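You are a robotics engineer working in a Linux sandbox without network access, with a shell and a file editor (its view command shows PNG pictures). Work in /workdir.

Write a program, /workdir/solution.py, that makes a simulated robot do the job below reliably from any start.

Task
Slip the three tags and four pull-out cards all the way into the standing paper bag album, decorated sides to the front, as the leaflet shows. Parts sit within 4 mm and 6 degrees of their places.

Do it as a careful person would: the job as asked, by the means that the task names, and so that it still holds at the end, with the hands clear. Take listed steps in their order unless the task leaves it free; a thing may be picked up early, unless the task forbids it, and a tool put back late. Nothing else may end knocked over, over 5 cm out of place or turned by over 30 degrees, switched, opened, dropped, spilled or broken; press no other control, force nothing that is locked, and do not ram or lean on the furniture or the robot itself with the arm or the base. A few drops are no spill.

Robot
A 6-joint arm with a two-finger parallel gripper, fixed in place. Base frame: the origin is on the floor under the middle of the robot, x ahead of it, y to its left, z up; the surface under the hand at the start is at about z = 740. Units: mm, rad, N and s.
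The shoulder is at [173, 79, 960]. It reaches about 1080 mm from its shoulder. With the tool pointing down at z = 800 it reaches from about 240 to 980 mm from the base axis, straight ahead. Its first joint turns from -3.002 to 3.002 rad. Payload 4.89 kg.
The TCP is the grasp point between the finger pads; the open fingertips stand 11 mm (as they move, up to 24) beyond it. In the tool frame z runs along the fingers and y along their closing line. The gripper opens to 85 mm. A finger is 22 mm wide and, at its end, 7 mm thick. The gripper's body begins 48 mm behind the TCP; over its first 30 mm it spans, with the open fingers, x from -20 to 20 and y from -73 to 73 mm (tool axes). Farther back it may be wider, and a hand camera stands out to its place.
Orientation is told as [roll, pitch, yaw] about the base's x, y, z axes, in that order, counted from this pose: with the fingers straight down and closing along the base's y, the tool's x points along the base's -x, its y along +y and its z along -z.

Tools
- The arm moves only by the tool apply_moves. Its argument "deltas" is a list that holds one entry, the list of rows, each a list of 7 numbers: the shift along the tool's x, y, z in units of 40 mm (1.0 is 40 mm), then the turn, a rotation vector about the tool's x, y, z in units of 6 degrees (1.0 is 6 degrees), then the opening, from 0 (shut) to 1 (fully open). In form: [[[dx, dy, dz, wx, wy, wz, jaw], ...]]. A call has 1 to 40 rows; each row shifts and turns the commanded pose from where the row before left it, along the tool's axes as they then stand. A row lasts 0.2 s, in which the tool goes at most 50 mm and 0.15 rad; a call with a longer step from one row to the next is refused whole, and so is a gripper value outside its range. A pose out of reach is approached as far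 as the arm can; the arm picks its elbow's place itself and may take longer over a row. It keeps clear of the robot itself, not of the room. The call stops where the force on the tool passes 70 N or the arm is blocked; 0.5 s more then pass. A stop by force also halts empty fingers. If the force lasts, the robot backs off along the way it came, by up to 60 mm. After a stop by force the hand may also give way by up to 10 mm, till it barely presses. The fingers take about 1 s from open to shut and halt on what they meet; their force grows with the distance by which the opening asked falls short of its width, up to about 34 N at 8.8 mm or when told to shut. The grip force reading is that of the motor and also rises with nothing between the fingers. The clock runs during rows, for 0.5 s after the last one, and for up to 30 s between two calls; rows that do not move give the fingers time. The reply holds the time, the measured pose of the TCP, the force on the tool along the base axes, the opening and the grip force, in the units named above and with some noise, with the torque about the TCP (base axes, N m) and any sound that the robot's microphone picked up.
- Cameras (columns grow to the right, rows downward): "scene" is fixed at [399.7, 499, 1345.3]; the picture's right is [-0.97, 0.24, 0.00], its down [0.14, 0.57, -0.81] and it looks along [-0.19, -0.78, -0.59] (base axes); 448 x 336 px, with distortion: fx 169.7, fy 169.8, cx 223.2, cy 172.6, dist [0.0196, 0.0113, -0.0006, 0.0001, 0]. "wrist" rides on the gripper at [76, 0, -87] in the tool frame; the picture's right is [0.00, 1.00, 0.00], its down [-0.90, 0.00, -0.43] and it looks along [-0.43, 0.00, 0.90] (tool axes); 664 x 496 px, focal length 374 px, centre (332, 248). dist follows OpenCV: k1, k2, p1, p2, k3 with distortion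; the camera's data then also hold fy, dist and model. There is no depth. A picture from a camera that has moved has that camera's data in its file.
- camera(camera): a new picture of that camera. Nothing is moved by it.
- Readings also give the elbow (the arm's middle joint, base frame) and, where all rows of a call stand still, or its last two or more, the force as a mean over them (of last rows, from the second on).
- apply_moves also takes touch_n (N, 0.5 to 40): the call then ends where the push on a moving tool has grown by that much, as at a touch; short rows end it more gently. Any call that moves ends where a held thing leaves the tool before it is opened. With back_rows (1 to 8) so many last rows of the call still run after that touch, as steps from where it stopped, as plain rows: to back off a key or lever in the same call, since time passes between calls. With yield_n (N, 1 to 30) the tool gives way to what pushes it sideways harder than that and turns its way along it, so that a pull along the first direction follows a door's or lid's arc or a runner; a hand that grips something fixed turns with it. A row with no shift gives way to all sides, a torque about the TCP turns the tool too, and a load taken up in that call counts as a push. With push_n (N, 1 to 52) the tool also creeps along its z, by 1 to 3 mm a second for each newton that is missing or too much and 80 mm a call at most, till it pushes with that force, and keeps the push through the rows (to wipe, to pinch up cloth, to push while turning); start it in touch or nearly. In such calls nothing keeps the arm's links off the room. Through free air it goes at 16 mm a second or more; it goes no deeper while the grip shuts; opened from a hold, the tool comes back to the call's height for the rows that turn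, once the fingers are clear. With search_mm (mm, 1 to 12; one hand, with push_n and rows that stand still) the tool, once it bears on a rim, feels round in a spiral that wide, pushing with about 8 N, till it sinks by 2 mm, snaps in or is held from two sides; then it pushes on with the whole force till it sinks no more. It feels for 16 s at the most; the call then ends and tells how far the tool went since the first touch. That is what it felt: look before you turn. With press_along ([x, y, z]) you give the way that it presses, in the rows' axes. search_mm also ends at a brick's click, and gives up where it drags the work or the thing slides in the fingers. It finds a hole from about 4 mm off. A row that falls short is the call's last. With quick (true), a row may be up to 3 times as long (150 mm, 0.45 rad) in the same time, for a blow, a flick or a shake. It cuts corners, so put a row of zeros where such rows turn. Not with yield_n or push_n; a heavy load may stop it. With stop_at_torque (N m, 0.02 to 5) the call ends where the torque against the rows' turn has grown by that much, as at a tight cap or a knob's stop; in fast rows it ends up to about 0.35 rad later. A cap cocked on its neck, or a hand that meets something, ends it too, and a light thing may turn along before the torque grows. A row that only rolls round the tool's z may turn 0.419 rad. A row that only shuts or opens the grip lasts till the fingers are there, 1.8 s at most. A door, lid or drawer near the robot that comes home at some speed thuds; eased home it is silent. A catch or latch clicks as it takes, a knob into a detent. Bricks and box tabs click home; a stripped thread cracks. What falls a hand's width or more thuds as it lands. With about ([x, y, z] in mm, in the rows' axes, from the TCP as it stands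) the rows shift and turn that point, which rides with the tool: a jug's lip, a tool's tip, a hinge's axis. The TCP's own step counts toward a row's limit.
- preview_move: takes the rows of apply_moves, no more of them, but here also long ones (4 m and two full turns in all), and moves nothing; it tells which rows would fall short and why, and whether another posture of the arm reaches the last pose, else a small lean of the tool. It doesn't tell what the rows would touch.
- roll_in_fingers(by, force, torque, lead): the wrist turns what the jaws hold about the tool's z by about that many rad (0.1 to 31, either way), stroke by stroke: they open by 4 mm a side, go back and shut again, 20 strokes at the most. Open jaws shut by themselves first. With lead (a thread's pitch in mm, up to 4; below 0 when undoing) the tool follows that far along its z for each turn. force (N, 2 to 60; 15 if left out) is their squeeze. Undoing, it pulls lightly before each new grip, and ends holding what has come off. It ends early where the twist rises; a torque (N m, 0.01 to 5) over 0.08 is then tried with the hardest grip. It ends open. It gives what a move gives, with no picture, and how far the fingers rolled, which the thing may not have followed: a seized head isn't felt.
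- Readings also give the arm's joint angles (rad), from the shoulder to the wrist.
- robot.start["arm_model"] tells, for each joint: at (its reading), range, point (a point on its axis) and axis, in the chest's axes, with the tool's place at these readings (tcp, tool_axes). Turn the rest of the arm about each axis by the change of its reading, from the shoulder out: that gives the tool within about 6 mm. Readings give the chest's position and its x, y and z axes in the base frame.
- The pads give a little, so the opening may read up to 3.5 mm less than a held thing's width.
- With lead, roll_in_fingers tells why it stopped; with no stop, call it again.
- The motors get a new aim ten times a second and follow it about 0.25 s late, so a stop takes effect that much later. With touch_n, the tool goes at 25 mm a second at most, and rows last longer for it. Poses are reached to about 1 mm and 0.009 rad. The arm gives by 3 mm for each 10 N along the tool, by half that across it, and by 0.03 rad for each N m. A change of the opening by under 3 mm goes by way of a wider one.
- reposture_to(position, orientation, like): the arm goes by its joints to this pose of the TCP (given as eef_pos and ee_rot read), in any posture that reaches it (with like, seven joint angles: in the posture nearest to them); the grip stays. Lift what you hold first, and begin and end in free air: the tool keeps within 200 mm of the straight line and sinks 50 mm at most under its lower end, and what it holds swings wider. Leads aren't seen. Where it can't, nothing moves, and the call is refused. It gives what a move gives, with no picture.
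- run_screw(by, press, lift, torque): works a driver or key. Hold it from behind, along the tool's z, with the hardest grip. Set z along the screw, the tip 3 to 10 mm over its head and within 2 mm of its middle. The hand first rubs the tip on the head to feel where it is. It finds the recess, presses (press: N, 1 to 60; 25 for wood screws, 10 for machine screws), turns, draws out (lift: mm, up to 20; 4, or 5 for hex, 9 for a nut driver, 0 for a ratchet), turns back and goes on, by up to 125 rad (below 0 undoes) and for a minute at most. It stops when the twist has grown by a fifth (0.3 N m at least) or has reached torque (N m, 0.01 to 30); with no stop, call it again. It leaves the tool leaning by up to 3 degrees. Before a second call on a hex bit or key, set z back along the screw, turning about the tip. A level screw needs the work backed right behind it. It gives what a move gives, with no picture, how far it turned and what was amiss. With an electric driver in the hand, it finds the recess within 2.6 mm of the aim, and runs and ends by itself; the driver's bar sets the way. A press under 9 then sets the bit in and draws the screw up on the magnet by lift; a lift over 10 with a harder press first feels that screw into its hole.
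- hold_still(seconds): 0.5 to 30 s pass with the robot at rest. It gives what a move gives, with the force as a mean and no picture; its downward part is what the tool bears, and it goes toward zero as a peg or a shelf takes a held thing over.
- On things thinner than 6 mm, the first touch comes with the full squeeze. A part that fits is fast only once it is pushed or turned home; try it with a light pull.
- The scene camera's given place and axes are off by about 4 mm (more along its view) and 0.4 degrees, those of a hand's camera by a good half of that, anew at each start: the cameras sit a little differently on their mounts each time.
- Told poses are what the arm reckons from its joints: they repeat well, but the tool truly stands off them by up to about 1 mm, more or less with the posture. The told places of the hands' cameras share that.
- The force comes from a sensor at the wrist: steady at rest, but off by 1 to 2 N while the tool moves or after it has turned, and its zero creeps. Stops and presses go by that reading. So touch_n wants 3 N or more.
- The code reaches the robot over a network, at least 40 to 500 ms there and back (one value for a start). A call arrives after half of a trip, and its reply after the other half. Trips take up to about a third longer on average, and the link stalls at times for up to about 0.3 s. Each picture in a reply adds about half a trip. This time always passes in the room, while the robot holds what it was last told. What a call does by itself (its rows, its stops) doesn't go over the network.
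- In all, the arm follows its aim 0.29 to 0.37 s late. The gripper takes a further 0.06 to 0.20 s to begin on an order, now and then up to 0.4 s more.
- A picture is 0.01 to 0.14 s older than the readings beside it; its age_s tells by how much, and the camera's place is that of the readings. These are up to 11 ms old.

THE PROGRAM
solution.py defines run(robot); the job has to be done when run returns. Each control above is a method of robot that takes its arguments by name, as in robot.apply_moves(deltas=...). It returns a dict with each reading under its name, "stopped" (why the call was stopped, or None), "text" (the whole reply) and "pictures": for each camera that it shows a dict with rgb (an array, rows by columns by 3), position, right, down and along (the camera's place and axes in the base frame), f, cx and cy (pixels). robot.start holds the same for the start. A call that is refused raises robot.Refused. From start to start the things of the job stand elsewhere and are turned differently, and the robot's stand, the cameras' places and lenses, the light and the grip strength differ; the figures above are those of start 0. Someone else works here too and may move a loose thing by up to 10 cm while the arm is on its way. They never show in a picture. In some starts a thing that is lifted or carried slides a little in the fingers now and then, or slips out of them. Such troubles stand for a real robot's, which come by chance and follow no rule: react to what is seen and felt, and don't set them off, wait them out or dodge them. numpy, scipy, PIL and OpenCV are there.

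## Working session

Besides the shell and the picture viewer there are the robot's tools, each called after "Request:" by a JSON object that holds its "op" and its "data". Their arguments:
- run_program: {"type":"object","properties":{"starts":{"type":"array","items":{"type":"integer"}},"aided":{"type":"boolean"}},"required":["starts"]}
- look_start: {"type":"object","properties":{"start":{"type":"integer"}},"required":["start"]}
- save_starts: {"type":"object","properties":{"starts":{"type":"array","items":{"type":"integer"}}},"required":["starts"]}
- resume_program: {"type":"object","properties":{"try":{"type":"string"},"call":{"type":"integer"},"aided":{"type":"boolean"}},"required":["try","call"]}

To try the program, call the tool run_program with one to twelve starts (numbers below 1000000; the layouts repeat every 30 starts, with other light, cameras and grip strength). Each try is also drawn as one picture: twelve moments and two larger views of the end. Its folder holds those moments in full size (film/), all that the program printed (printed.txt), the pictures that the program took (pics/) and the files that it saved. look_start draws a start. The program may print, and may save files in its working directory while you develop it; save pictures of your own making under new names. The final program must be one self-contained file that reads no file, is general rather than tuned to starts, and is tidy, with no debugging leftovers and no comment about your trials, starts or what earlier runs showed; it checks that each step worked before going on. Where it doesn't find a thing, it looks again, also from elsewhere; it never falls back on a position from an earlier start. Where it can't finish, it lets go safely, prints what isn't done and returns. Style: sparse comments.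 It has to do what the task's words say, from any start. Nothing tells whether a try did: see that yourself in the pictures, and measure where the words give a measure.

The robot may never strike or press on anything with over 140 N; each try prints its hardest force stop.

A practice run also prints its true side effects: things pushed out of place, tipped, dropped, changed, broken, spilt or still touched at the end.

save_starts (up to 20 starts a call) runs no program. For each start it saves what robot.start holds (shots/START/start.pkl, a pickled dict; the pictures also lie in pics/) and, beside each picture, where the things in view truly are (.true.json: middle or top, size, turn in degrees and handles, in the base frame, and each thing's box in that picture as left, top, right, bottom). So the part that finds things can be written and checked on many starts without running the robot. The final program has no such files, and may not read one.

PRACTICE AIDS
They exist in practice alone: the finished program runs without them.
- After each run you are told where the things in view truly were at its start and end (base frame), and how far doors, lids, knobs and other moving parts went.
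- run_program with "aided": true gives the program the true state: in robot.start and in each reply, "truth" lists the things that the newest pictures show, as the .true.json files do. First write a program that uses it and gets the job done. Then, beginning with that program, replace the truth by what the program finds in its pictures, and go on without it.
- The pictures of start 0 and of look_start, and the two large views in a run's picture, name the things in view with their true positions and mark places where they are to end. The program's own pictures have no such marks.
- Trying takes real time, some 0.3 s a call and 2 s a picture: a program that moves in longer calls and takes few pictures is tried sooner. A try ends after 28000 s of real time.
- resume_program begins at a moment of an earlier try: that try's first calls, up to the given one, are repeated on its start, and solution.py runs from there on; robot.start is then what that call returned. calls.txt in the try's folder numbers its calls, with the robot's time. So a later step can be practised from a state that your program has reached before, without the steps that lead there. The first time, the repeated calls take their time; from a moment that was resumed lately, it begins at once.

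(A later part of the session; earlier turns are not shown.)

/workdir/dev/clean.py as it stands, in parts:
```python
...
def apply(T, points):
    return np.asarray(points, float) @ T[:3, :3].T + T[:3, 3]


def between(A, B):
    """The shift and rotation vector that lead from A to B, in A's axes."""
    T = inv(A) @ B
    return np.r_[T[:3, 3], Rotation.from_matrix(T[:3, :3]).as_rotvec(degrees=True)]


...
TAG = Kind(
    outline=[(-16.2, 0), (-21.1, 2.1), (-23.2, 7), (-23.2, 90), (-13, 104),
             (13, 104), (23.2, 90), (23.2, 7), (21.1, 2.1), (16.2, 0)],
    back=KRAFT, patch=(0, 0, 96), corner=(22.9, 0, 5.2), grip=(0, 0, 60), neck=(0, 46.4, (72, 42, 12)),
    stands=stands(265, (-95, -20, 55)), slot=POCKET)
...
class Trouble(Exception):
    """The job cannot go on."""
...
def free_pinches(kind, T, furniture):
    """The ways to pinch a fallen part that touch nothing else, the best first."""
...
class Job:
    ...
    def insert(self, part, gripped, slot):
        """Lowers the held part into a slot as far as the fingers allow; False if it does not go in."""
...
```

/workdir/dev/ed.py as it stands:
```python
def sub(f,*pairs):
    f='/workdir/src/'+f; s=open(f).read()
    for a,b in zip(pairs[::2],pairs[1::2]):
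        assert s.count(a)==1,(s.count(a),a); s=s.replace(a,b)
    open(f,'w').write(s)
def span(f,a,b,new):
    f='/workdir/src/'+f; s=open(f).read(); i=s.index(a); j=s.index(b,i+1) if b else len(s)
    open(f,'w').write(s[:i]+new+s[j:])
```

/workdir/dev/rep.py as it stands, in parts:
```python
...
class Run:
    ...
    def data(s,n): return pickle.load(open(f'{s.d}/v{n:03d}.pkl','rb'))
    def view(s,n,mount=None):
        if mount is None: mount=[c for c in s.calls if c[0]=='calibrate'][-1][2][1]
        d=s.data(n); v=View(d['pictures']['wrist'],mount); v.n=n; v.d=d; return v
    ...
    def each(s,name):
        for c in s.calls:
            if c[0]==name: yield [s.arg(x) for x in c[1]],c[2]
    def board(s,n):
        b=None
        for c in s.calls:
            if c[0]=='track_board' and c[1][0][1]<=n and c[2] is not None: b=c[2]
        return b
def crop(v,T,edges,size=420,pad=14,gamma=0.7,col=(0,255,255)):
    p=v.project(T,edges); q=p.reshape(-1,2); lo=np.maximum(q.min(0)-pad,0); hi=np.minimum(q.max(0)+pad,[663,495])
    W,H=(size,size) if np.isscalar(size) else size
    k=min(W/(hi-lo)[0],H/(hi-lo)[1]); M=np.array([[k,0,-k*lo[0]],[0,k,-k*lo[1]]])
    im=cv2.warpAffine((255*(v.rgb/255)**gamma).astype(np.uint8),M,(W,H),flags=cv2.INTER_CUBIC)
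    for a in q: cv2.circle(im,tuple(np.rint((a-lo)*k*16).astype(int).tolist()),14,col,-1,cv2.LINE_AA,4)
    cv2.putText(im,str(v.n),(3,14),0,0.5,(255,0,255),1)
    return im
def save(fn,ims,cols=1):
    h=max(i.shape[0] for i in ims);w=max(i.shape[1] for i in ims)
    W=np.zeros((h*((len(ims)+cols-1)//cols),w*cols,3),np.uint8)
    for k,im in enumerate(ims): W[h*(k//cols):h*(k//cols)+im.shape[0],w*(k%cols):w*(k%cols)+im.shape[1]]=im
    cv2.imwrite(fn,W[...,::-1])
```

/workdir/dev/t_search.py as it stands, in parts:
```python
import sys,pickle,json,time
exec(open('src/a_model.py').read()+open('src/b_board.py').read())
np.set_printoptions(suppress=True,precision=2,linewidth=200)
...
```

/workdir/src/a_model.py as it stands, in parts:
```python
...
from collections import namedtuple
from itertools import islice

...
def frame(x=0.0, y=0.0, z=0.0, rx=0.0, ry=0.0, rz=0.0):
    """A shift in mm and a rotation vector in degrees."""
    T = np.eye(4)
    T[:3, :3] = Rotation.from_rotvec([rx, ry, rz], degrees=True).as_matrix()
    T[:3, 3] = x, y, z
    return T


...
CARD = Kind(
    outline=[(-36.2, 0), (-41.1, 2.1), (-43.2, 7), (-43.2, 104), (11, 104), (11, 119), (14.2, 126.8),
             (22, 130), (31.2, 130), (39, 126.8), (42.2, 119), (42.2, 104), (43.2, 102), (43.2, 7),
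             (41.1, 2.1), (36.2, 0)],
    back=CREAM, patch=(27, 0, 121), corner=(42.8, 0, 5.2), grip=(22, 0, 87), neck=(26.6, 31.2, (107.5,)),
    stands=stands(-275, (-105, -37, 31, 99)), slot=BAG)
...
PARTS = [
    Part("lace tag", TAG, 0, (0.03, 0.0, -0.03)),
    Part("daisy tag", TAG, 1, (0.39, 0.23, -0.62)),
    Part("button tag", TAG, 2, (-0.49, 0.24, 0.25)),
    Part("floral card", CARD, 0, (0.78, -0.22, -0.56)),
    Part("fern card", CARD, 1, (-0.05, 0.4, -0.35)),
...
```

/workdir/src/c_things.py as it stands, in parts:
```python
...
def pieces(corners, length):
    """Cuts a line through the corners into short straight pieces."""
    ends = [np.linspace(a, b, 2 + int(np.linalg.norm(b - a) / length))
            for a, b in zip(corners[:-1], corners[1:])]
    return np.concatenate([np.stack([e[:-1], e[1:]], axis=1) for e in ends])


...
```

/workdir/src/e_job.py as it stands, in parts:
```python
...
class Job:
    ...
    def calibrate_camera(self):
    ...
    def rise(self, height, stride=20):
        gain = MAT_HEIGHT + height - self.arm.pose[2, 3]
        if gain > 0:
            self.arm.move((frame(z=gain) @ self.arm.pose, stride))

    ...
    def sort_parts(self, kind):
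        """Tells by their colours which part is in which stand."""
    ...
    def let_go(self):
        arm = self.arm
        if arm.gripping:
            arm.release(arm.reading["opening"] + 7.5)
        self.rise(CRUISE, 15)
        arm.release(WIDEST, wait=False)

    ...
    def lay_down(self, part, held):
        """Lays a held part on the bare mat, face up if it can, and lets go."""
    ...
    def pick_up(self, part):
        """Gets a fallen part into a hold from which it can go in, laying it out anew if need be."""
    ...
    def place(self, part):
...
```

```bash
cd /workdir && cat src/d_arm.py src/d_pinch.py src/e_job.py
```

```text
class Trouble(Exception):
    """The job cannot go on."""


def heading(T):
    return np.degrees(np.arctan2(-T[0, 1], T[1, 1]))


def way(A, B, stride):
    """Tool poses on a straight line from A to B that never turn the wrist through its stop."""
    turn, shift = heading(B) - heading(A), B[:3, 3] - A[:3, 3]
    rest = between(frame(rz=turn) @ A, B)[3:]
    count = int(max(np.linalg.norm(shift) / stride, (abs(turn) + np.linalg.norm(rest)) / 8)) + 1
    poses = []
    for t in np.arange(1, count + 1) / count:
        poses.append(frame(rz=t * turn) @ A @ frame(0, 0, 0, *t * rest))
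        poses[-1][:3, 3] = A[:3, 3] + t * shift
    return poses


class Arm:
    """Straight moves of the tool; pose is where the tool is taken to be."""

    def __init__(self, robot):
        self.robot, self.reading = robot, robot.start
        self.pose = self.measured()
        self.opening = min(robot.start["opening"], WIDEST)
        self.gripping = False
        self.mount = np.eye(4)
        self.lens, self.looks = np.eye(4), 0

    def measured(self):
        T = frame(*self.reading["eef_pos"])
        T[:3, :3] = Rotation.from_euler("xyz", self.reading["ee_rot"]).as_matrix()
        return T @ frame(ry=180)

    def look(self):
        """Takes a picture, whose camera frame also tells the tool's pose best."""
        view = View(self.robot.camera(camera="wrist")["pictures"]["wrist"], self.mount)
        self.looks += 1
        self.lens = self.lens @ frame(*between(self.measured() @ self.lens, view.told) / self.looks)
        self.pose = view.told @ inv(self.lens)
        return view

    def send(self, steps, **options):
        """Runs the rows; False if they were stopped."""
        rows = [[*map(float, s / [40, 40, 40, 6, 6, 6]), self.opening / WIDEST] for s in steps]
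        for first in range(0, len(rows), 40):
            self.reading = self.robot.apply_moves(deltas=[rows[first:first + 40]], **options)
            if self.reading["stopped"]:
                self.pose[:3, 3] = self.reading["eef_pos"]
                if "left the tool" in self.reading["stopped"]:
                    self.gripping = False
                return False
        return True

    def move(self, *legs, **options):
        """Goes through legs of (pose, mm per row); False if it did not get to the end."""
        path = [self.pose]
        for goal, stride in legs:
            path += way(path[-1], goal, stride)
        self.pose = path[-1].copy()
        done = self.send([between(a, b) for a, b in zip(path, path[1:] + path[-1:])], **options)
        if not near(self.measured(), self.pose, 6, 2):
            self.pose = self.measured()
            return False
        return done

    def travel(self, *goals):
        """A free move; only the loss of a held part may cut it short."""
        gripping = self.gripping
        if not self.move(*[(goal, 40) for goal in goals]) and gripping == self.gripping:
            raise Trouble("the arm did not get where it was sent")

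    def grip(self, width):
        """Shuts fully on a part's faces, gently on its edges."""
        self.opening, self.gripping = max(0.0, width - 4.5), True
        self.send(np.zeros((2, 6)))

    def release(self, opening, wait=True):
        self.opening, self.gripping = opening, False
        if wait:
            self.send(np.zeros((2, 6)))

    @property
    def holding(self):
        return self.gripping and self.reading["opening"] > (self.opening + 1.3 if self.opening else 0.7)


def hand(x, y, z, turn=0.0, tip=0.0, lean=0.0):
    """A tool pose with the fingers down and, unless turned, the camera on the right."""
    return frame(x, y, z, tip, lean) @ frame(rz=turn) @ frame(rx=180)


def fingertip(opening):
    """How far the fingertips stand beyond the TCP."""
    return np.sqrt(57.5 ** 2 - (opening / 2 - 5.5) ** 2) - 33.2


def hand_points(opening):
    """Points that fill the fingers, the gripper, its camera and the wrist."""
    half, tip = opening / 2, fingertip(opening)
    blocks = [((-11, 11), (half, half + 8), (tip - 18, tip)),
              ((-13, 13), (half, half + 20), (-25, tip - 18)),
              ((-22, 22), (0, max(62, half + 32)), (-80, -25)),
              ((-42, 42), (0, 42), (-200, -80)),
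              ((42, 102), (0, 28), (-120, -70))]
    points = np.concatenate([lattice(*[np.linspace(a, b, 2 + int((b - a) / 7)) for a, b in block])
                             for block in blocks])
    return np.r_[points, points * (1, -1, 1)]


def collides(points, furniture):
    points = points[points[:, 2] < 270]
    return np.any(points[:, 2] < -18) or any(np.any(np.abs(apply(inv(B), points)).max(axis=1) < 1)
                                             for B in furniture + [BOARD_BOX])


def handy(tool):
    """Whether the wrist can take this pose close over the board and keep off the table."""
    tilt = np.degrees(np.arccos(-tool[2, 2].clip(-1, 1)))
    return -150 < heading(frame(rz=-90) @ tool) < 120 and tilt < (69 if tool[0, 2] < -8 * abs(tool[1, 2]) else 40)


def edge_pinches(kind, T):
    face = 180 * (T[2, 1] > 0)
    level = np.clip(-np.degrees(np.arctan(T[2, 0] / T[2, 1])), -25, 25)
    x, width, heights = kind.neck
    for height, slant, turn, roll in lattice(heights, (SLANT, 40, 55, 70, 82, 98, 110, 122), (-90, 90),
                                             (level, 0) if abs(level) > 6 else [level]):
        neck = T @ frame(x, 0, height, rz=face + roll)
        corner = hand(0, 0, 3 if slant > 90 else min(11, 4 * np.tan(np.radians(slant))), turn, slant)
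        tool = neck @ corner @ frame(-11 * np.sign(corner[1, 0]), 0, -fingertip(width))
        hangs = (height, slant, turn) == (heights[0], SLANT, -90) and abs(roll) <= 6
        cost = 4 * abs(tool[2, 1]) + abs(roll) / 40 + abs(abs(slant - 90) - 24) / 100 - hangs
        yield Pinch(cost, tool, -neck[:3, 1], width, hangs and not face)


def face_pinches(kind, T):
    down = -T[2, :3] * (1, 0, 1)
    down /= np.linalg.norm(down)
    for a, b in pieces(np.insert(kind.outline + kind.outline[:1], 1, 0, axis=1), 12):
        if np.cross(b - a, [0, 1, 0]) @ down < -0.6 * np.linalg.norm(b - a):
            for turn in (0, 180):
                tool = T @ hand(*(a + b) / 2 + (7 - FINGERTIP) * down, turn,
                                lean=np.degrees(np.arctan2(-down[0], -down[2])))
                lever = np.linalg.norm(np.cross((a + b) / 2 - MIDDLE, down))
                yield Pinch(0.7 + lever / 200, tool, -tool[:3, 2], THICKNESS, False)


def free_pinches(kind, T, furniture):
    """The ways to pinch a fallen part that touch nothing else, the best first."""
    for pinch in sorted([*edge_pinches(kind, T), *face_pinches(kind, T)], key=lambda pinch: pinch.cost):
        if handy(pinch.tool):
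            points = apply(pinch.tool, hand_points(pinch.width + PINCH_GAP))
            if not collides(points + 4 * pinch.off, furniture):
                yield pinch


# off: the way back from the part. ready: whether the part can go into the album from this hold.
Pinch = namedtuple("Pinch", "cost tool off width ready")
MIDDLE = np.array([0, 0, 52.0])
SLANT, PINCH_GAP = 25.0, 11.0
RESTING = frame(-130, -80, 1, rz=-90) @ frame(rx=-90)

WIDEST, AROUND_PART = 85.0, 32.0
FINGERTIP = 24.0
CRUISE = 220.0
CARRY = 178.0
LANE = -80.0
AIMS = [(0, 0.4), (0, 1.0), (1.3, 0.6), (-1.3, 0.6), (0, 1.8), (2.6, 0.8), (-2.6, 0.8)]
OVERVIEW = hand(0, -85, 350, -90)
OVER_ALBUM = hand(0, 100, 300, -90, -12)
CALIBRATION = [hand(0, -140, 260, -90, 20), hand(0, -40, 230, -90, -25), hand(20, -70, 230, -170),
               hand(-120, -70, 230, -45), hand(60, -70, 230, 0, 0, -20), hand(40, -70, 230, 0, 0, 20)]
SURVEY = [hand(220, -40, 300, -90, -16), hand(150, 95, 260, -180), OVER_ALBUM, hand(-170, 95, 270),
          hand(-220, -40, 300, -90, -16), hand(0, -90, 300, -90, -8)]
LOOKOUTS = [frame(x, y, MAT_HEIGHT, rz=-90) @ hand(0, 0, 400, -90)
            for x, y in [(560, 0), (560, -250), (560, 250), (400, 0), (720, 0)]]


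class Job:
    def __init__(self, robot):
        self.arm = Arm(robot)
        self.board = None
        self.album = ALBUM
        self.stands = {}
        self.left = list(PARTS)

    def find_board(self):
        """Looks round till two pictures agree on where the board is."""
        arm = self.arm
        for lookout in [None] + LOOKOUTS:
            if lookout is not None:
                arm.move((lookout, 40))
            guess = search_board(arm.look())[0]
            for _ in range(3):
                if guess is None or guess[0, 1] < 0.5 or not arm.move((guess @ OVERVIEW, 40)):
                    break
                view = arm.look()
                found, score = search_board(view)
                if found is not None and score > 0.4 and near(found, guess, 15, 3):
                    self.board = track_board(view, found, (5, 5, 5, 0.3, 0.3, 1), (6, 3))
                    if self.board is not None:
                        return view
                guess = found
        raise Trouble("the board was not found")

    def calibrate_camera(self):
        for _ in range(3):
            views = [self.find_board()]
            for pose in CALIBRATION:
                self.arm.move((self.board @ pose, 40))
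                views.append(self.arm.look())
            result = calibrate(views, self.board)
            if result is not None:
                self.board, self.arm.mount = result
                return
        raise Trouble("the camera's pictures of the board do not agree")

    def look(self):
        """A picture in which the board has been followed; None if it has left its place."""
        view = self.arm.look()
        board = track_board(view, self.board)
        if board is None:
            return None
        self.board = board
        return view

    def look_from(self, pose):
        """A picture from a pose over the board, wherever the board has got to."""
        for _ in range(3):
            self.arm.travel(self.board @ pose)
            view = self.look()
            if view is not None:
                return view
            self.rise(350)
            self.find_board()
        raise Trouble("the board's grid cannot be followed")

    def rise(self, height, stride=20):
        gain = MAT_HEIGHT + height - self.arm.pose[2, 3]
        if gain > 0:
            self.arm.move((frame(z=gain) @ self.arm.pose, stride))

    def slot(self, part):
        slot = part.kind.slot
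        return slot._replace(frame=self.album @ PAGES[part.page] @ slot.frame)

    def measure_album(self):
        for shift in (0, -20, 20):
            view = self.look_from(frame(shift, shift / 2) @ OVER_ALBUM)
            album, seen = fit_album(view, self.board @ ALBUM)
            if seen > 0.5:
                self.album = inv(self.board) @ album
                return
            self.find_board()
        raise Trouble("the album does not stand in its feet")

    def sort_parts(self, kind):
        """Tells by their colours which part is in which stand."""
        parts = [part for part in PARTS if part.kind is kind]
        middle = np.mean([stand.frame for stand in kind.stands], axis=0)
        view = self.look_from(middle @ hand(-20, -130, 330, tip=22))
        colours = np.array([patch_colour(view, self.board @ stand.frame, kind) for stand in kind.stands])
        order = linear_sum_assignment([tint_gap(colours, part.tint) for part in parts])[1]
        self.stands.update({part.name: kind.stands[i] for part, i in zip(parts, order)})

    def find_in(self, slot, part):
        """Where the part stands on the floor of a slot, by two pictures that agree; else None."""
        play = np.degrees(2.0 / slot.mouth)
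        shifts = []
        for side in (0, 45, -35):
            view = self.look_from(slot.frame @ hand(part.kind.grip[0] - 20 + side, -110,
                                                    CRUISE - slot.frame[2, 3], tip=20))
            found = fit_part(view, self.board @ slot.frame, slot.mouth, part, (3, 1.2, 0, play, 0, 0))
            if found is not None:
                shifts.append(between(self.board @ slot.frame, found)[0])
                if len(shifts) > 1 and np.min(np.diff(sorted(shifts))) < 2:
                    return slot.frame @ frame(np.median(shifts))
        return None

    def take(self, part, place):
        """Draws the part out of its slot; gives its frame in the tool, or None if it is not held."""
        arm = self.arm
        x, _, z = part.kind.grip
        grip = place @ hand(x, 0, z + FINGERTIP)
        arm.release(AROUND_PART, wait=False)
        arm.travel(self.board @ frame(z=85) @ grip)
        if self.look() is None:
            return None
        if not arm.move((self.board @ grip, 5), touch_n=5):
            return None
        arm.grip(THICKNESS)
        self.look()
        if not arm.holding:
            return None
        off = between(self.board @ grip, arm.pose)
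        arm.move((frame(z=30) @ arm.pose, 10), (frame(z=CARRY - place[2, 3]) @ arm.pose, 30))
        return frame(-off[0], 0, -off[2], ry=-off[4]) @ inv(grip) @ place if arm.holding else None

    def bring(self, held, slot):
        """Long ways lead over the bare mat, where a part that slips does no harm."""
        start, end = (inv(self.board) @ self.arm.pose @ held)[0, 3], slot.frame[0, 3]
        if abs(end - start) > 150:
            self.arm.travel(*[self.board @ frame(x, LANE, CARRY, rx=-15) @ inv(held)
                              for x in (np.clip(start, -170, 170), end + 0.1 * (start - end))])

    def in_hand(self, view, part, gripped):
        """The part's present frame in the tool; None if it has swung too far."""
        arm = self.arm
        if arm.reading["opening"] < 10:
            trimming = max(0.0, arm.reading["opening"] - THICKNESS)
            return inv(arm.pose) @ fit_held(view, arm.pose @ frame(y=-trimming / 2) @ gripped, part)
        pivot = frame(part.kind.neck[0], 0, part.kind.neck[2][0] + 3)
        fits = [fit_outline([view], arm.pose @ gripped @ pivot @ frame(rx=swing) @ inv(pivot), part.kind,
                            [part.tint], np.array([0.5, 1, 3, 4, 1, 2]), pivot[:3, 3])
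                for swing in (1, -3, 5, -7)]
        T, seen = max(fits, key=lambda fit: fit[1])
        return inv(arm.pose) @ T if seen > 0.55 else None

    def insert(self, part, gripped, slot):
        """Lowers the held part into a slot as far as the fingers allow; False if it does not go in."""
        arm = self.arm
        high = CARRY - slot.frame[2, 3]
        held = gripped
        by_edges = arm.reading["opening"] > 10
        berth, top = (max(slot.berth, 1.5), slot.top + 20) if by_edges else (slot.berth, slot.top + 2.5)

        def at(x, y, z):
            return self.board @ slot.frame @ frame(x, y, z) @ inv(held)

        for dx, dy in AIMS:
            if by_edges:
                self.carry(part, held, slot.frame @ frame(0, -120, high) @ inv(held))
                view = self.look() or arm.look()
            else:
                view = self.look_from(slot.frame @ frame(0, -40, high) @ inv(gripped))
            if not arm.holding:
                return False
            held = self.in_hand(view, part, gripped)
            if held is None:
                return False
            arm.move((at(0, -40, high - 15), 15), (at(dx, -berth, high - 15), 15),
                     (at(dx, -berth, high - 30), 5))
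            if self.look() is None and not by_edges:
                continue
            clear = arm.holding and arm.move((at(dx, -berth, slot.wall + 9), 3), touch_n=3)
            if clear and (self.look() is not None or by_edges) and arm.holding:
                clear = arm.move((at(dx, -berth, slot.wall - 2), 1.5),
                                 (at(dx, dy + by_edges, max(slot.mouth + 2, slot.wall - 15)), 1.5),
                                 (at(dx, dy + by_edges, slot.mouth - 8), 1.2), touch_n=3)
                if clear:
                    self.look()
                    end = max(-4, top - apply(inv(held), (0, 0, FINGERTIP))[2])
                    arm.move((at(dx / 2, 0, end + 5), 5), (at(dx / 2, 0, end), 1.2), touch_n=3.5)
                    if between(self.board @ slot.frame, arm.pose @ held)[2] < max(end + 5, slot.mouth - 20):
                        return True
            if not arm.holding:
                return False
            self.rise(at(0, 0, high - 15)[2, 3] - MAT_HEIGHT, 8)
        return False

    def let_go(self):
        arm = self.arm
        if arm.gripping:
            arm.release(arm.reading["opening"] + 7.5)
        self.rise(CRUISE, 15)
        arm.release(WIDEST, wait=False)

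    def furniture(self, part):
        """All that stands round while this part is on its way."""
        return furniture_boxes(self.album, [
            (other.kind, (self.stands[other.name] if other in self.left else self.slot(other)).frame)
            for other in PARTS if other is not part])

    def carry(self, part, held, goal):
        """Takes a held part to a tool pose over the board, no higher than need be."""
        start, furniture = inv(self.board) @ self.arm.pose, self.furniture(part)
        half = part.kind.corner[0] + 6
        sheet = lattice(np.linspace(-half, half, 18), (-4, 4), np.arange(-6, 110, 6))
        points = np.r_[hand_points(self.arm.reading["opening"]), apply(held, sheet)]
        for lift in range(25, 300, 45):
            up, over = frame(z=lift) @ start, frame(z=max(0, start[2, 3] + lift - goal[2, 3])) @ goal
            if not any(collides(apply(T, points) - (0, 0, 8), furniture) for T in way(up, over, 12)):
                break
        self.arm.travel(self.board @ up, self.board @ over, self.board @ goal)

    def lay_down(self, part, held):
        """Lays a held part on the bare mat, face up if it can, and lets go."""
        arm = self.arm
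        points = hand_points(arm.reading["opening"])
        corners = apply(held, np.insert(part.kind.outline, 1, 0, axis=1))
        for spin, face, slope in lattice((0, 45, -45, 90, -90, 135, -135, 180), (0, 180), (0, 30, 60)):
            tool = RESTING @ frame(rx=slope) @ frame(ry=spin) @ frame(rz=face) @ frame(*-MIDDLE) @ inv(held)
            lowest = [apply(tool, p)[:, 2].min() for p in (points, corners)]
            if handy(tool) and lowest[0] > lowest[1] - 5:
                break
        tool = frame(z=1 - min(lowest)) @ tool
        self.carry(part, held, frame(z=25) @ tool)
        if arm.holding:
            arm.move((self.board @ tool, 3), touch_n=3)
        self.let_go()

    def seek(self, part):
        """The frame on the board of a part that is neither in its stand nor in the album."""
        for shift in (frame(), frame(40, -60, 30), frame(-60, 30, 60)):
            views = []
            for pose in SURVEY:
                views.append(self.look_from(shift @ pose))
                views[-1].told = inv(self.board) @ views[-1].told
            T = find_stray(views, np.eye(4), self.furniture(part), part)
            if T is not None:
                return T
        raise Trouble(f"the {part.name} is nowhere to be seen")

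    def pinch_up(self, pinch):
        """Feels down beside a fallen part and shuts on it; whether it is held."""
        arm = self.arm

        def at(height):
            return self.board @ frame(*height * pinch.off) @ pinch.tool

        if not arm.move((at(12), 5), touch_n=5):
            return False
        arm.look()
        arm.move((at(4), 2), (at(-3), 0.7), touch_n=3)
        arm.grip(pinch.width)
        if not arm.holding or arm.reading["opening"] > pinch.width + 3:
            return False
        arm.move((frame(*self.board[:3, :3] @ (12 * pinch.off)) @ arm.pose, 4))
        return arm.holding

    def pick_up(self, part):
        """Gets a fallen part into a hold from which it can go in, laying it out anew if need be."""
        arm, missed = self.arm, []
        for _ in range(10):
            T = self.seek(part)
            pinches = list(islice(free_pinches(part.kind, T, self.furniture(part)), 12))
            for pinch in sorted(pinches, key=lambda p: sum(near(inv(p.tool) @ T, m, 8, 8) for m in missed) // 2):
                arm.release(pinch.width + PINCH_GAP, wait=False)
                if arm.move((self.board @ frame(*12 * pinch.off[:2], CRUISE - pinch.tool[2, 3]) @ pinch.tool, 40)):
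                    break
            else:
                raise Trouble(f"the {part.name} lies where the fingers cannot get at it")
            held = inv(pinch.tool) @ T
            if not self.pinch_up(pinch):
                missed.append(held)
                self.let_go()
            elif pinch.ready:
                return held
            else:
                self.lay_down(part, held)
        raise Trouble(f"the {part.name} cannot be picked up")

    def place(self, part):
        for _ in range(8):
            self.measure_album()
            slot = self.slot(part)
            place = self.find_in(self.stands[part.name], part)
            held = self.pick_up(part) if place is None else self.take(part, place)
            if held is not None and place is not None:
                self.bring(held, slot)
            arrived = self.arm.holding
            if arrived and not self.insert(part, held, slot) and self.arm.holding:
                self.lay_down(part, held)
            self.let_go()
            if arrived and self.find_in(slot, part) is not None:
                return
        raise Trouble(f"the {part.name} does not go in")


def run(robot):
    job = Job(robot)
    try:
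        job.calibrate_camera()
        for kind in (CARD, TAG):
            job.sort_parts(kind)
        while job.left:
            job.place(job.left[0])
            job.left.pop(0)
        print("All tags and cards are in the album.")
    except (Trouble, robot.Refused) as trouble:
        print(f"Stopped: {trouble}. Not in the album: {', '.join(part.name for part in job.left)}.")
    job.rise(350)
```

```bash
cd /workdir && cat dev/build.sh dev/logger.py dev/drop.py dev/slide.py dev/ed.py dev/summ.py dev/rep.py
```

```text
#!/bin/sh
cd /workdir
cat src/*.py > dev/clean.py
if [ "$1" = final ]; then cp dev/clean.py solution.py; else cat dev/clean.py dev/logger.py $1 > solution.py; fi
python3 -c "import ast;exec(open('solution.py').read())" && wc -l dev/clean.py


# ---- development logging ----
import pickle, time as _time, traceback
np.set_printoptions(suppress=True, precision=2, linewidth=200)
_L = dict(n=0, truth=None, t=0, f=None)
def _log(*a):
    if _L['f'] is None: _L['f'] = open('log.txt', 'w')
    print(f"{_L['t']:6.1f} #{_L['n']-1}", *a, file=_L['f'], flush=True)
def _short(x):
    if isinstance(x, np.ndarray) and x.shape == (4, 4): return between(np.eye(4), x)
    if isinstance(x, View): return 'view'
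    if isinstance(x, Part): return x.name
    if isinstance(x, Kind): return 'TAG' if x is TAG else 'CARD'
    if isinstance(x, tuple): return [_short(y) for y in x]
    if isinstance(x, (float, np.floating)): return round(float(x), 3)
    return x
_CALLS = []
def _keep(x):
    if isinstance(x, View): return ('view', x.n, x.mount, x.told)
    if isinstance(x, Part): return ('part', x.name)
    if isinstance(x, Kind): return ('kind', _short(x))
    if callable(x): return None
    if isinstance(x, Slot): return tuple(x)
    if isinstance(x, list): return [_keep(y) for y in x]
    return x
def _wrap(name, show):
    f = globals()[name]
    def g(*a, **k):
        r = f(*a, **k)
        _CALLS.append((name, [_keep(x) for x in a], r))
        if show: _log(name, show(a, r))
        return r
    globals()[name] = g
_wrap('search_board', lambda a, r: _short(r))
_wrap('track_board', lambda a, r: None if r is None else between(a[1], r))
_wrap('calibrate', lambda a, r: _short(r))
_wrap('fit_edges', lambda a, r: (between(a[1], r[0]), round(r[1], 2)))
_wrap('fit_album', None)
_wrap('fit_part', lambda a, r: (a[3].name, None if r is None else round(float(tint_gap(patch_colour(a[0], r, a[3].kind), a[3].tint)), 2)))
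_wrap('find_corner', lambda a, r: r)
_wrap('fit_held', lambda a, r: between(a[1], r))
_wrap('find_stray', lambda a, r: None if r is None else (a[3].name, apply(r, (0, 0, 52)), 'up' if r[2, 1] < 0 else 'DOWN', 'tilt', round(np.degrees(np.arccos(abs(r[2, 1])))), 'top', round(np.degrees(np.arctan2(r[1, 2], r[0, 2])))))
def _method(cls, name):
    f = getattr(cls, name)
    def g(self, *a, **k):
        _log('>>', name, *[_short(x) for x in a if isinstance(x, (Part, Kind))])
        r = f(self, *a, **k)
        _log('<<', name, _short(r))
        return r
    setattr(cls, name, g)
for _n in ('find_board', 'find_in', 'take', 'insert', 'place', 'pick_up', 'pinch_up', 'lay_down'):
    _method(Job, _n)
_ih = Job.in_hand
def _ih2(self, view, part, gripped):
    r = _ih(self, view, part, gripped)
    _CALLS.append(('in_hand', [_keep(view), _keep(part), self.arm.pose @ gripped], None if r is None else self.arm.pose @ r))
    if self.arm.reading['opening'] > 10: _log('in_pinch', np.full(6, 99.) if r is None else between(gripped, r))
    return r
Job.in_hand = _ih2
_look = Arm.look
def _look2(self):
    before = self.pose.copy()
    v = _look(self); v.n = _L['n'] - 1
    _CALLS.append(('look', [v.n], (self.pose.copy(), before)))
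    _log('look off', between(before, self.pose))
    return v
Arm.look = _look2
class _Robot:
    def __init__(s, r): s.r = r; s.start = r.start; s.Refused = r.Refused; s.last = r.start
    def __getattr__(s, n): return getattr(s.r, n)
    def camera(s, camera):
        r = s.r.camera(camera=camera)
        d = {k: v for k, v in s.last.items() if k != 'pictures'}
        d['truth'] = r.get('truth'); d['pictures'] = r['pictures']
        pickle.dump(d, open(f"v{_L['n']:03d}.pkl", 'wb')); _L['n'] += 1
        return r
    def apply_moves(s, deltas, **k):
        was = s.last['opening']
        r = s.last = s.r.apply_moves(deltas=deltas, **k); _L['t'] = r['time']
        extra = [l for l in r['text'].split('\n') if l.split(':')[0] not in ('time', 'eef_pos', 'ee_rot', 'force', 'mean force', 'wrist_torque', 'opening', 'grip_force', 'joint angles', 'elbow', 'chest position', 'chest axes', "joints allow a turn about the tool's z of")]
        _log('move', len(deltas[0]), k, r['eef_pos'], 'F', r['force'], 'T', r['wrist_torque'], 'open', r['opening'], [e[:70] for e in extra], 'SLIPPED' if 0.7 < was < 6 and r['opening'] <= 0.7 else '')
        return r
_run = run
def run(robot):
    try:
        _run(_Robot(robot))
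    except Exception:
        print(traceback.format_exc()[-600:])
    pickle.dump(_CALLS, open('fcalls.pkl', 'wb'))

# ---- development: let go of each part once on its way, to practise picking it up ----
import zlib
_D = dict(done=set(), rng=None)
_MODE = 'lane'
_take = Job.take
def _take2(self, part, place):
    _D['part'] = part
    return _take(self, part, place)
Job.take = _take2
_bring = Job.bring
def _bring2(self, held, slot):
    arm, part = self.arm, _D['part']
    if _D['rng'] is None: _D['rng'] = np.random.default_rng(zlib.crc32(np.asarray(arm.robot.start['pictures']['wrist']['rgb']).tobytes()))
    rng = _D['rng']
    if part.name in _D['done']: return _bring(self, held, slot)
    _D['done'].add(part.name)
    goals = []
    arm.travel = lambda *g: goals.extend(g)
    _bring(self, held, slot)
    del arm.travel
    goals += [self.board @ slot.frame @ frame(0, y, CARRY - slot.frame[2, 3] - z) @ inv(held) for y, z in ((-40, 0), (-1, 15))]
    fine, legs = [arm.pose], [0]
    for k, g in enumerate(goals):
        w = way(fine[-1], g, 4); fine += w; legs += [k] * len(w)
    i = rng.integers(1, len(fine))
    path = [arm.pose]
    for g in goals[:legs[i]] + [fine[i]]: path += way(path[-1], g, 40)
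    arm.move(*[(g, 40) for g in goals[:legs[i]] + [fine[i] @ held @ frame(z=100) @ frame(ry=rng.uniform(-12, 2) * (part.kind is CARD)) @ frame(z=-100) @ inv(held)]])
    _log('DROP', apply(inv(self.board) @ arm.pose @ held, (0, 0, 0)))
    arm.release(arm.reading['opening'] + 1.7); arm.grip(0)
Job.bring = _bring2

# ---- development: grip higher than the program thinks, to practise measuring slides ----
import zlib
_D = dict(rng=None)
_take = Job.take
def _take2(self, part, place):
    arm = self.arm
    if _D['rng'] is None: _D['rng'] = np.random.default_rng(zlib.crc32(np.asarray(arm.robot.start['pictures']['wrist']['rgb']).tobytes()))
    rng = _D['rng']
    pivot = frame(*part.kind.grip) @ frame(z=15)
    fake = pivot @ frame(z=rng.uniform(0, 35), ry=rng.uniform(0, 6) * (part.kind is CARD) * (rng.random() < 0.7)) @ inv(pivot)
    held = _take(self, part, place @ fake)
    if held is not None:
        _log('FAKE', between(np.eye(4), inv(fake)))
        for p in PARTS:
            if p.kind is part.kind:
                v = self.look_from(self.slot(p).frame @ frame(0, -40, CARRY - self.slot(p).frame[2, 3]) @ inv(held))
                _CALLS.append(('fake', [_keep(v), arm.pose @ frame(y=-max(0, arm.reading['opening'] - THICKNESS) / 2) @ held, _keep(part)], arm.pose @ held @ inv(fake)))
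    return held
Job.take = _take2
def sub(f,*pairs):
    f='/workdir/src/'+f; s=open(f).read()
    for a,b in zip(pairs[::2],pairs[1::2]):
        assert s.count(a)==1,(s.count(a),a); s=s.replace(a,b)
    open(f,'w').write(s)
def span(f,a,b,new):
    f='/workdir/src/'+f; s=open(f).read(); i=s.index(a); j=s.index(b,i+1) if b else len(s)
    open(f,'w').write(s[:i]+new+s[j:])
import sys,re,glob
V='-v' in sys.argv; Q='-q' in sys.argv
for d in sorted(sum([glob.glob(a) for a in sys.argv[1:]],[]),key=lambda s:(s.split('_start')[0],int(s.split('start')[-1]))):
    L=open(d+'/log.txt').read().split('\n'); out=[]; 
    num=lambda s:[float(x) for x in re.findall(r'-?\d+\.\d*',s.replace('float64',''))]
    for i,l in enumerate(L):
        if ' calibrate ' in l and 'None' in l: out.append('CALFAIL')
        if '>> place' in l: out.append('\n  '+l.split()[4][:4]+':')
        if 'fit_edges' in l and 'fit_part' not in L[i+1]:
            v=num(l)
            if V or v[7]<0.7: out.append('alb(%.1f,%.1f|%.2f)'%(v[1],v[2],v[7]))
        elif 'fit_edges' in l and V: v=num(l); out.append('p(%.1f,%.1f|%.2f%s)'%(v[1],v[3],v[7],' NONE' if 'None' in L[i+1] else ''))
        if '<< find_in' in l and not V: out.append('no' if 'None' in l else 'ok')
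        if 'find_corner None' in l: out.append('nocorner')
        if 'track_board None' in l and V: out.append('NOTRACK'+l.split()[1])
        if '>> find_board' in l and i>5: out.append('REFIND')
        if 'fit_held' in l: v=num(l); out.append('h(%.0f,%.1f,%.0f)'%tuple(v[1:4]))
        if 'FAKE' in l: v=num(l); out.append('FAKE(%.0f,%.0f)'%(v[1],v[3]))
        if 'DROP' in l: v=num(l); out.append('DROP(%.0f,%.0f)'%tuple(v[1:3]))
        if 'find_stray' in l:
            v=num(l); out.append('LOST'+l.split()[1] if 'None' in l else '%s[%.0f,%.0f %s t%s a%s]'%(l.split()[1],v[1],v[2],'DOWN' if 'DOWN' in l else 'up',*re.findall(r"', (-?\d+)",l)))
        if '<< pinch_up' in l: out.append('got' if 'True' in l else 'MISS')
        if '>> lay_down' in l: out.append('lay')
        if '>> nudge' in l: out.append('nudge')
        if 'in_pinch' in l: v=num(l); out.append('e(%.1f,%.1f,%.1f|%.0f,%.0f,%.0f)'%tuple(v[1:7]) if V else 'e%.0f'%v[4])
        if 'stopped' in l:
            v=num(l.split('}')[1])
            if 'left the' in l or v[2]>758+30 or V: out.append(('SLIP' if 'left the' in l else 'T')+'%.0f'%(v[2]-758))
        elif 'SLIPPED' in l: out.append('slip')
    lines=(d+' '+' '.join(out)).split('\n')
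    if Q: lines=[l for l in lines if not re.fullmatch(r'\s*\w+: ok h\([^)]*\) ok\s*',l)]
    print('\n'.join(lines))
import sys,pickle,glob,os
exec(open('/workdir/dev/clean.py').read())
np.set_printoptions(suppress=True,precision=2,linewidth=200)
BYNAME={p.name:p for p in PARTS}
class Run:
    def __init__(s,d):
        s.d=d; s.calls=pickle.load(open(d+'/fcalls.pkl','rb')); s.views={}
    def data(s,n): return pickle.load(open(f'{s.d}/v{n:03d}.pkl','rb'))
    def view(s,n,mount=None):
        if mount is None: mount=[c for c in s.calls if c[0]=='calibrate'][-1][2][1]
        d=s.data(n); v=View(d['pictures']['wrist'],mount); v.n=n; v.d=d; return v
    def arg(s,x):
        if isinstance(x,tuple) and len(x) and isinstance(x[0],str):
            if x[0]=='view':
                v=s.view(x[1],x[2])
                if len(x)>3: v.told=x[3]
                return v
            if x[0]=='part': return BYNAME[x[1]]
            if x[0]=='kind': return TAG if x[1]=='TAG' else CARD
        if isinstance(x,list): return [s.arg(y) for y in x]
        return x
    def each(s,name):
        for c in s.calls:
            if c[0]==name: yield [s.arg(x) for x in c[1]],c[2]
    def board(s,n):
        b=None
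        for c in s.calls:
            if c[0]=='track_board' and c[1][0][1]<=n and c[2] is not None: b=c[2]
        return b
def crop(v,T,edges,size=420,pad=14,gamma=0.7,col=(0,255,255)):
    p=v.project(T,edges); q=p.reshape(-1,2); lo=np.maximum(q.min(0)-pad,0); hi=np.minimum(q.max(0)+pad,[663,495])
    W,H=(size,size) if np.isscalar(size) else size
    k=min(W/(hi-lo)[0],H/(hi-lo)[1]); M=np.array([[k,0,-k*lo[0]],[0,k,-k*lo[1]]])
    im=cv2.warpAffine((255*(v.rgb/255)**gamma).astype(np.uint8),M,(W,H),flags=cv2.INTER_CUBIC)
    for a in q: cv2.circle(im,tuple(np.rint((a-lo)*k*16).astype(int).tolist()),14,col,-1,cv2.LINE_AA,4)
    cv2.putText(im,str(v.n),(3,14),0,0.5,(255,0,255),1)
    return im
def save(fn,ims,cols=1):
    h=max(i.shape[0] for i in ims);w=max(i.shape[1] for i in ims)
    W=np.zeros((h*((len(ims)+cols-1)//cols),w*cols,3),np.uint8)
    for k,im in enumerate(ims): W[h*(k//cols):h*(k//cols)+im.shape[0],w*(k%cols):w*(k%cols)+im.shape[1]]=im
    cv2.imwrite(fn,W[...,::-1])
```

```bash
cd /workdir && python3 dev/summ.py 'runs/020_start3' | cut -c1-900; cat dev/pin.py; grep -n "find_stray\|pinch_up" runs/020_start3/log.txt | tail -32 | head -8; ls runs/020_start3 | head -5; ls runs/020_start3/pics | tail -3; tail -3 runs/020_start3/calls.txt
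```

```text
runs/020_start3 
  lace: ok DROP(-155,9) slip no #24[-158,-44 DOWN t1 a-66] got lay #31[-131,-80 DOWN t2 a0] got lay T70 #38[-97,-80 up t4 a0] got e1 ok 
  dais: ok DROP(95,-80) slip no #60[96,-28 up t2 a90] got lay #67[-129,-80 up t2 a0] got e-0 ok 
  butt: ok DROP(177,-75) slip no #89[235,-51 up t19 a23] T42 MISS #96[235,-51 up t19 a23] T42 MISS #103[235,-52 up t19 a22] MISS #110[236,-54 up t18 a22] MISS #117[237,-55 up t18 a22] T42 MISS #124[237,-55 up t18 a22] T42 MISS #131[237,-55 up t18 a22] MISS #138[238,-56 up t17 a22] MISS #145[238,-57 up t17 a22] T41 MISS #152[238,-57 up t17 a22] T41 MISS
exec(open('/workdir/dev/rep.py').read())
import re
num=lambda s:[float(x) for x in re.findall(r'-?\d+\.\d*',s)]
for d in sorted(glob.glob(sys.argv[1])):
    r=Run(d); L=open(d+'/log.txt').read().split('\n')
    for i,l in enumerate(L):
        if '>> pinch_up' not in l: continue
        n=int(l.split()[1][1:]); j=i
        while j<len(L) and '<< pinch_up' not in L[j]: j+=1
        if j==len(L): continue
        mv=[x for x in L[i:j] if ' move ' in x and f'#{n+1} ' in x]
        c=[c for c in r.calls if c[0]=='find_stray' and c[1][0][-1][1]==n]
        if len(mv)<2 or not c: continue
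        T=c[0][2]
        if T[2,1]>-0.98: continue
        P=inv(r.board(n))@[c for c in r.calls if c[0]=='look' and c[1][0]==n+1][0][2][0]
        a,b=[num(x.split('}')[1]) for x in mv[:2]]
        print(d[-3:],n,c[0][1][3][1][:3],'tilt %.0f roll %.2f'%(np.degrees(np.arccos(-P[2,2])),np.degrees(P[2,1])),'z %.1f F%.1f | z %.1f F%.1f op %.1f'%(a[2]-758,a[5],b[2]-758,b[5],b[9]))
316: 403.1 #67 >> pinch_up
322: 419.1 #68 << pinch_up True
428: 513.0 #89 find_stray ('button tag', array([235.01, -51.17,  13.24]), 'up', 'tilt', 19, 'top', 23)
430: 521.9 #89 >> pinch_up
435: 534.3 #90 << pinch_up False
456: 561.2 #96 find_stray ('button tag', array([235.04, -51.42,  13.21]), 'up', 'tilt', 19, 'top', 23)
458: 569.0 #96 >> pinch_up
463: 581.7 #97 << pinch_up False
calls.txt
fcalls.pkl
film
film.png
log.txt
460_wrist.png
463_wrist.json
463_wrist.png
415 960.7 s apply_moves
416 964.0 s apply_moves
417 966.3 s apply_moves
```

```bash
cd /workdir && sed -n 428,437p runs/020_start3/log.txt | cut -c1-260; grep -A5 ">> pinch_up" runs/020_start3/log.txt | tail -64 | grep "move" | cut -c1-170 | head -18; cat > /tmp/a.py <<'E'
exec(open('/workdir/dev/rep.py').read())
r=Run('runs/020_start3')
for a,T in r.each('find_stray'):
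    if a[0][-1].n==89: break
print(between(np.eye(4),T))
B=r.board(89)
for t in r.data(90)['truth']:
    if 'button' in t['name']: print(t, apply(inv(B),t.get('middle',[0,0,0])))
for p in islice(free_pinches(TAG,T,a[2]),12):
    print(round(p.cost,2),between(T,p.tool),p.tool[:3,3],p.tool[:3,2],p.ready)
e=pieces(np.insert(TAG.outline+TAG.outline[:1],1,0,axis=1),7)
ims=[crop(v,T,e,pad=50) for v in a[0][:2]]
for n in (90,104,118,132):
    ims.append(crop(r.view(n),B@T,e,pad=150))
save('/tmp/o.png',ims,3)
E
python3 /tmp/a.py
```

```text
 513.0 #89 find_stray ('button tag', array([235.01, -51.17,  13.24]), 'up', 'tilt', 19, 'top', 23)
 521.9 #89 move 18 {} [588.6, -324.3, 978.8] F [0.6, 0.3, -2.2] T [-0.14, -0.01, -0.02] open 58.1 [] 
 521.9 #89 >> pinch_up
 529.6 #89 move 35 {'touch_n': 5} [588.8, -325.7, 811.7] F [0.0, -0.3, 0.5] T [0.07, 0.01, 0.02] open 58.1 [] 
 529.6 #90 look off [ 2.12  0.06 -0.57  0.22  0.31 -0.08]
 532.8 #90 move 16 {'touch_n': 3} [588.9, -325.5, 800.2] F [0.3, 0.0, 0.3] T [0.02, 0.03, -0.03] open 58.1 ['stopped in row 12: the force on the tool changed by as much as was ask'] 
 534.3 #90 move 2 {} [589.8, -324.9, 802.3] F [1.8, 2.4, 4.2] T [-0.05, -0.17, -0.03] open 42.9 [] 
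 534.3 #90 << pinch_up False
 536.0 #90 move 2 {} [589.7, -324.9, 802.4] F [-0.6, 0.8, -0.7] T [-0.17, -0.1, 0.0] open 51.3 [] 
 539.3 #90 move 13 {} [589.7, -325.7, 977.9] F [0.1, 0.2, -0.5] T [-0.08, 0.02, -0.05] open 51.3 [] 
 576.8 #96 move 35 {'touch_n': 5} [589.8, -325.3, 811.0] F [0.3, -0.4, 0.6] T [0.08, 0.04, 0.01] open 57.2 [] 
 580.2 #97 move 17 {'touch_n': 3} [587.5, -325.4, 800.1] F [0.2, 0.9, 0.3] T [-0.1, 0.02, -0.02] open 57.2 ['stopped in row 14: the force on the tool changed by as much a
 581.7 #97 move 2 {} [588.5, -324.8, 802.1] F [1.8, 1.7, 4.3] T [0.06, -0.15, 0.01] open 42.9 [] 
 625.2 #103 move 37 {'touch_n': 5} [564.5, -269.1, 804.5] F [0.0, -1.0, -0.1] T [0.12, -0.03, 0.03] open 57.2 [] 
 629.3 #104 move 16 {'touch_n': 3} [564.6, -271.0, 788.0] F [-0.2, 0.6, 0.1] T [-0.07, 0.01, -0.01] open 57.2 [] 
 630.8 #104 move 2 {} [564.6, -271.0, 788.0] F [-0.1, 0.7, 0.2] T [-0.07, 0.01, 0.0] open 42.0 [] 
 673.3 #110 move 37 {'touch_n': 5} [562.5, -270.7, 801.7] F [-0.3, -0.4, 0.7] T [0.1, -0.03, 0.02] open 57.2 [] 
 677.2 #111 move 15 {'touch_n': 3} [563.6, -272.4, 788.2] F [0.0, -0.3, -0.8] T [-0.02, -0.04, 0.02] open 57.2 [] 
 678.7 #111 move 2 {} [563.6, -272.4, 788.2] F [0.4, -0.5, -0.5] T [0.02, 0.02, 0.0] open 42.0 [] 
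 720.6 #117 move 35 {'touch_n': 5} [586.7, -326.6, 807.9] F [-0.3, 0.3, -0.1] T [-0.05, -0.06, 0.02] open 57.2 [] 
 723.3 #118 move 16 {'touch_n': 3} [585.1, -327.6, 800.0] F [0.2, 0.4, 1.0] T [-0.02, 0.01, -0.01] open 57.2 ['stopped in row 10: the force on the tool changed by as much
 724.6 #118 move 2 {} [585.8, -326.8, 802.2] F [0.9, 1.5, 4.3] T [0.06, -0.2, 0.04] open 42.9 [] 
 766.3 #124 move 35 {'touch_n': 5} [585.4, -326.3, 807.8] F [0.1, 0.2, 0.5] T [0.01, 0.01, -0.01] open 57.2 [] 
 769.2 #125 move 15 {'touch_n': 3} [585.4, -327.9, 800.1] F [-0.1, -0.1, -0.3] T [-0.05, -0.03, -0.01] open 57.2 ['stopped in row 10: the force on the tool changed by as 
 770.7 #125 move 2 {} [586.1, -327.4, 802.0] F [1.6, 1.2, 4.1] T [0.06, -0.11, -0.02] open 42.9 [] 
 815.1 #131 move 37 {'touch_n': 5} [563.1, -272.8, 802.6] F [-0.7, -0.7, 0.7] T [0.09, -0.08, 0.06] open 57.2 [] 
 819.0 #132 move 15 {'touch_n': 3} [562.4, -273.4, 788.3] F [-0.1, 0.4, -0.3] T [-0.05, 0.0, 0.04] open 57.2 [] 
 820.5 #132 move 2 {} [562.4, -273.4, 788.3] F [0.3, 0.5, -0.4] T [-0.07, 0.05, 0.0] open 42.5 [] 
[187.5  -71.36   6.94 -62.95  57.47 -40.04]
{'name': 'button bookmark', 'centre': [579.0, -305.0, 773.0], 'size': [47.0, 104.0, 4.0], 'yaw': -155.0, 'tilt': 18, 'foot_top_z': [757.0, 788.0]} [ -72.19 -629.95 -757.99]
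0.49 [ -7.34 -22.82  77.98 -64.72 -47.18 -92.43] [256.07 -42.22  40.19] [ 0.42  0.18 -0.89] False
0.49 [ -7.34 -22.82  17.98 -64.72 -47.18 -92.43] [201.25 -65.52  32.91] [ 0.42  0.18 -0.89] False
0.49 [ -7.34 -22.82  77.98 -43.77  60.05  62.51] [256.07 -42.22  40.19] [ 0.42  0.18 -0.89] False
0.49 [ -7.34 -22.82  17.98 -43.77  60.05  62.51] [201.25 -65.52  32.91] [ 0.42  0.18 -0.89] False
0.49 [ -7.34 -22.82  80.01 -98.82 -72.03 -69.19] [257.92 -41.43  40.43] [-0.21 -0.09 -0.97] False
0.49 [ -7.34 -22.82  50.01 -98.82 -72.03 -69.19] [230.51 -53.08  36.8 ] [-0.21 -0.09 -0.97] False
0.49 [ -7.34 -22.82  20.01 -98.82 -72.03 -69.19] [203.11 -64.73  33.16] [-0.21 -0.09 -0.97] False
0.49 [ -7.34 -22.82  80.01 -67.95  93.21  47.58] [257.92 -41.43  40.43] [-0.21 -0.09 -0.97] False
0.49 [ -7.34 -22.82  50.01 -67.95  93.21  47.58] [230.51 -53.08  36.8 ] [-0.21 -0.09 -0.97] False
0.49 [ -7.34 -22.82  20.01 -67.95  93.21  47.58] [203.11 -64.73  33.16] [-0.21 -0.09 -0.97] False
0.53 [ -7.37 -22.91  72.93 -36.35  49.87  65.58] [251.44 -44.19  39.67] [ 0.58  0.25 -0.78] False
0.53 [ -7.37 -22.91  12.93 -36.35  49.87  65.58] [196.63 -67.48  32.4 ] [ 0.58  0.25 -0.78] False
```

View /tmp/o.png

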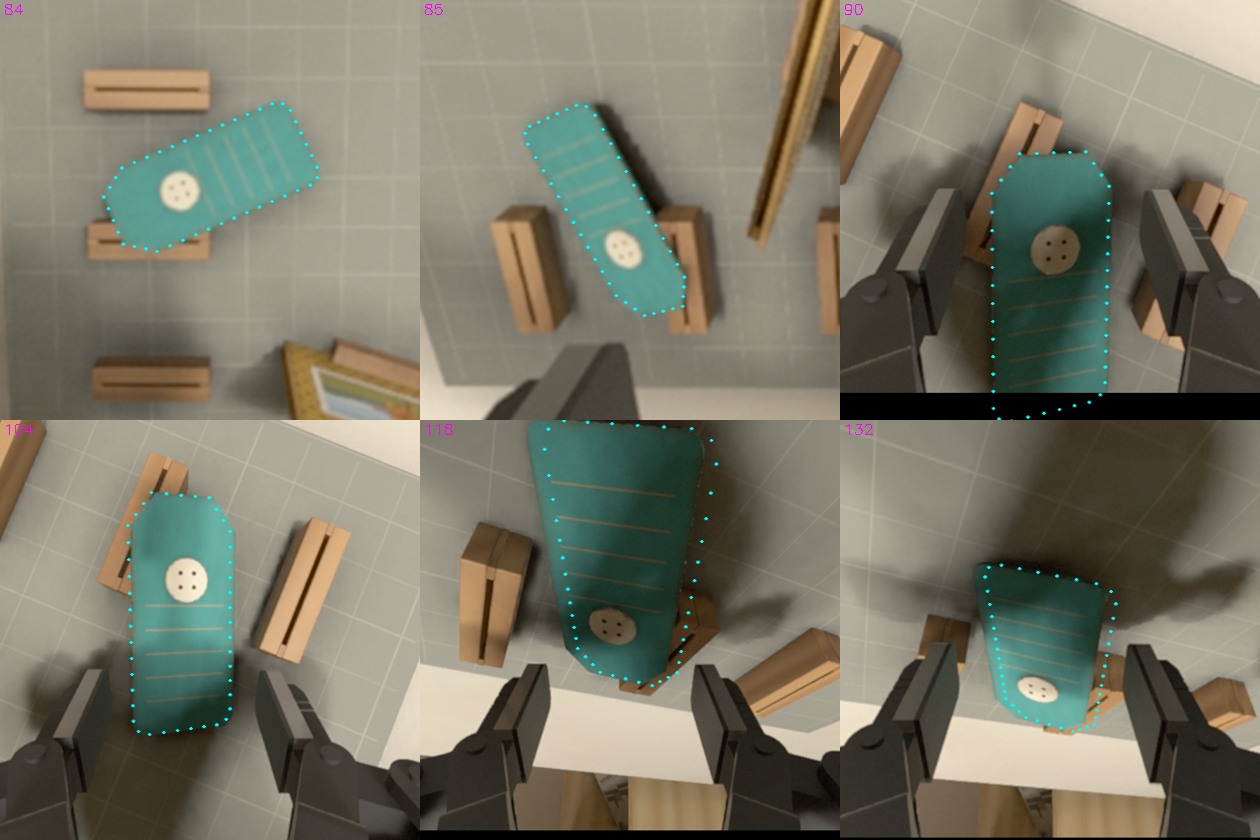

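```bash
cd /workdir && cat > /tmp/e.py <<'E'
exec(open('/workdir/dev/ed.py').read())
sub('d_pinch.py','''        neck = T @ frame(x, 0, height, rz=face + roll)
''','''        span, drop = np.abs(apply(frame(rz=roll * (abs(roll) > 6)), (width, 0, 0)))[:2]
        neck = T @ frame(x, 0, height, rz=face + roll) @ frame(y=drop / 2)
''','-neck[:3, 1], width, hangs','-neck[:3, 1], span, hangs')
sub('e_job.py','''        self.left = list(PARTS)
''','''        self.left = list(PARTS)
        self.held = None
''')
sub('e_job.py','''            held = inv(pinch.tool) @ T
''','''            held = self.held = inv(pinch.tool) @ T
''','''            held = self.pick_up(part) if''','''            held = self.held = self.pick_up(part) if''')
span('e_job.py','''        raise Trouble(f"the {part.name} does not go in")''',None,'''        raise Trouble(f"the {part.name} does not go in")

    def withdraw(self):
        """Lays down what may still be in the hand and gets clear."""
        try:
            if self.arm.holding and self.held is not None:
                self.lay_down(self.left[0], self.held)
        finally:
            self.let_go()
            self.rise(350)


def run(robot):
    job = Job(robot)
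    try:
        job.calibrate_camera()
        for kind in (CARD, TAG):
            job.sort_parts(kind)
        while job.left:
            job.place(job.left[0])
            job.left.pop(0)
        print("All tags and cards are in the album.")
    except (Trouble, robot.Refused) as trouble:
        print(f"Stopped: {trouble}. Not in the album: {', '.join(part.name for part in job.left)}.")
    with suppress(Trouble, robot.Refused):
        job.withdraw()
''')
sub('a_model.py','from itertools','from contextlib import suppress\nfrom itertools')
E
python3 /tmp/e.py; sed -i "s/arm.release(arm.reading\['opening'\] + 1.7); arm.grip(0)/arm.release(arm.reading['opening'] + 5); arm.grip(0)/" dev/drop.py; dev/build.sh
```

```text
1112 dev/clean.py
```

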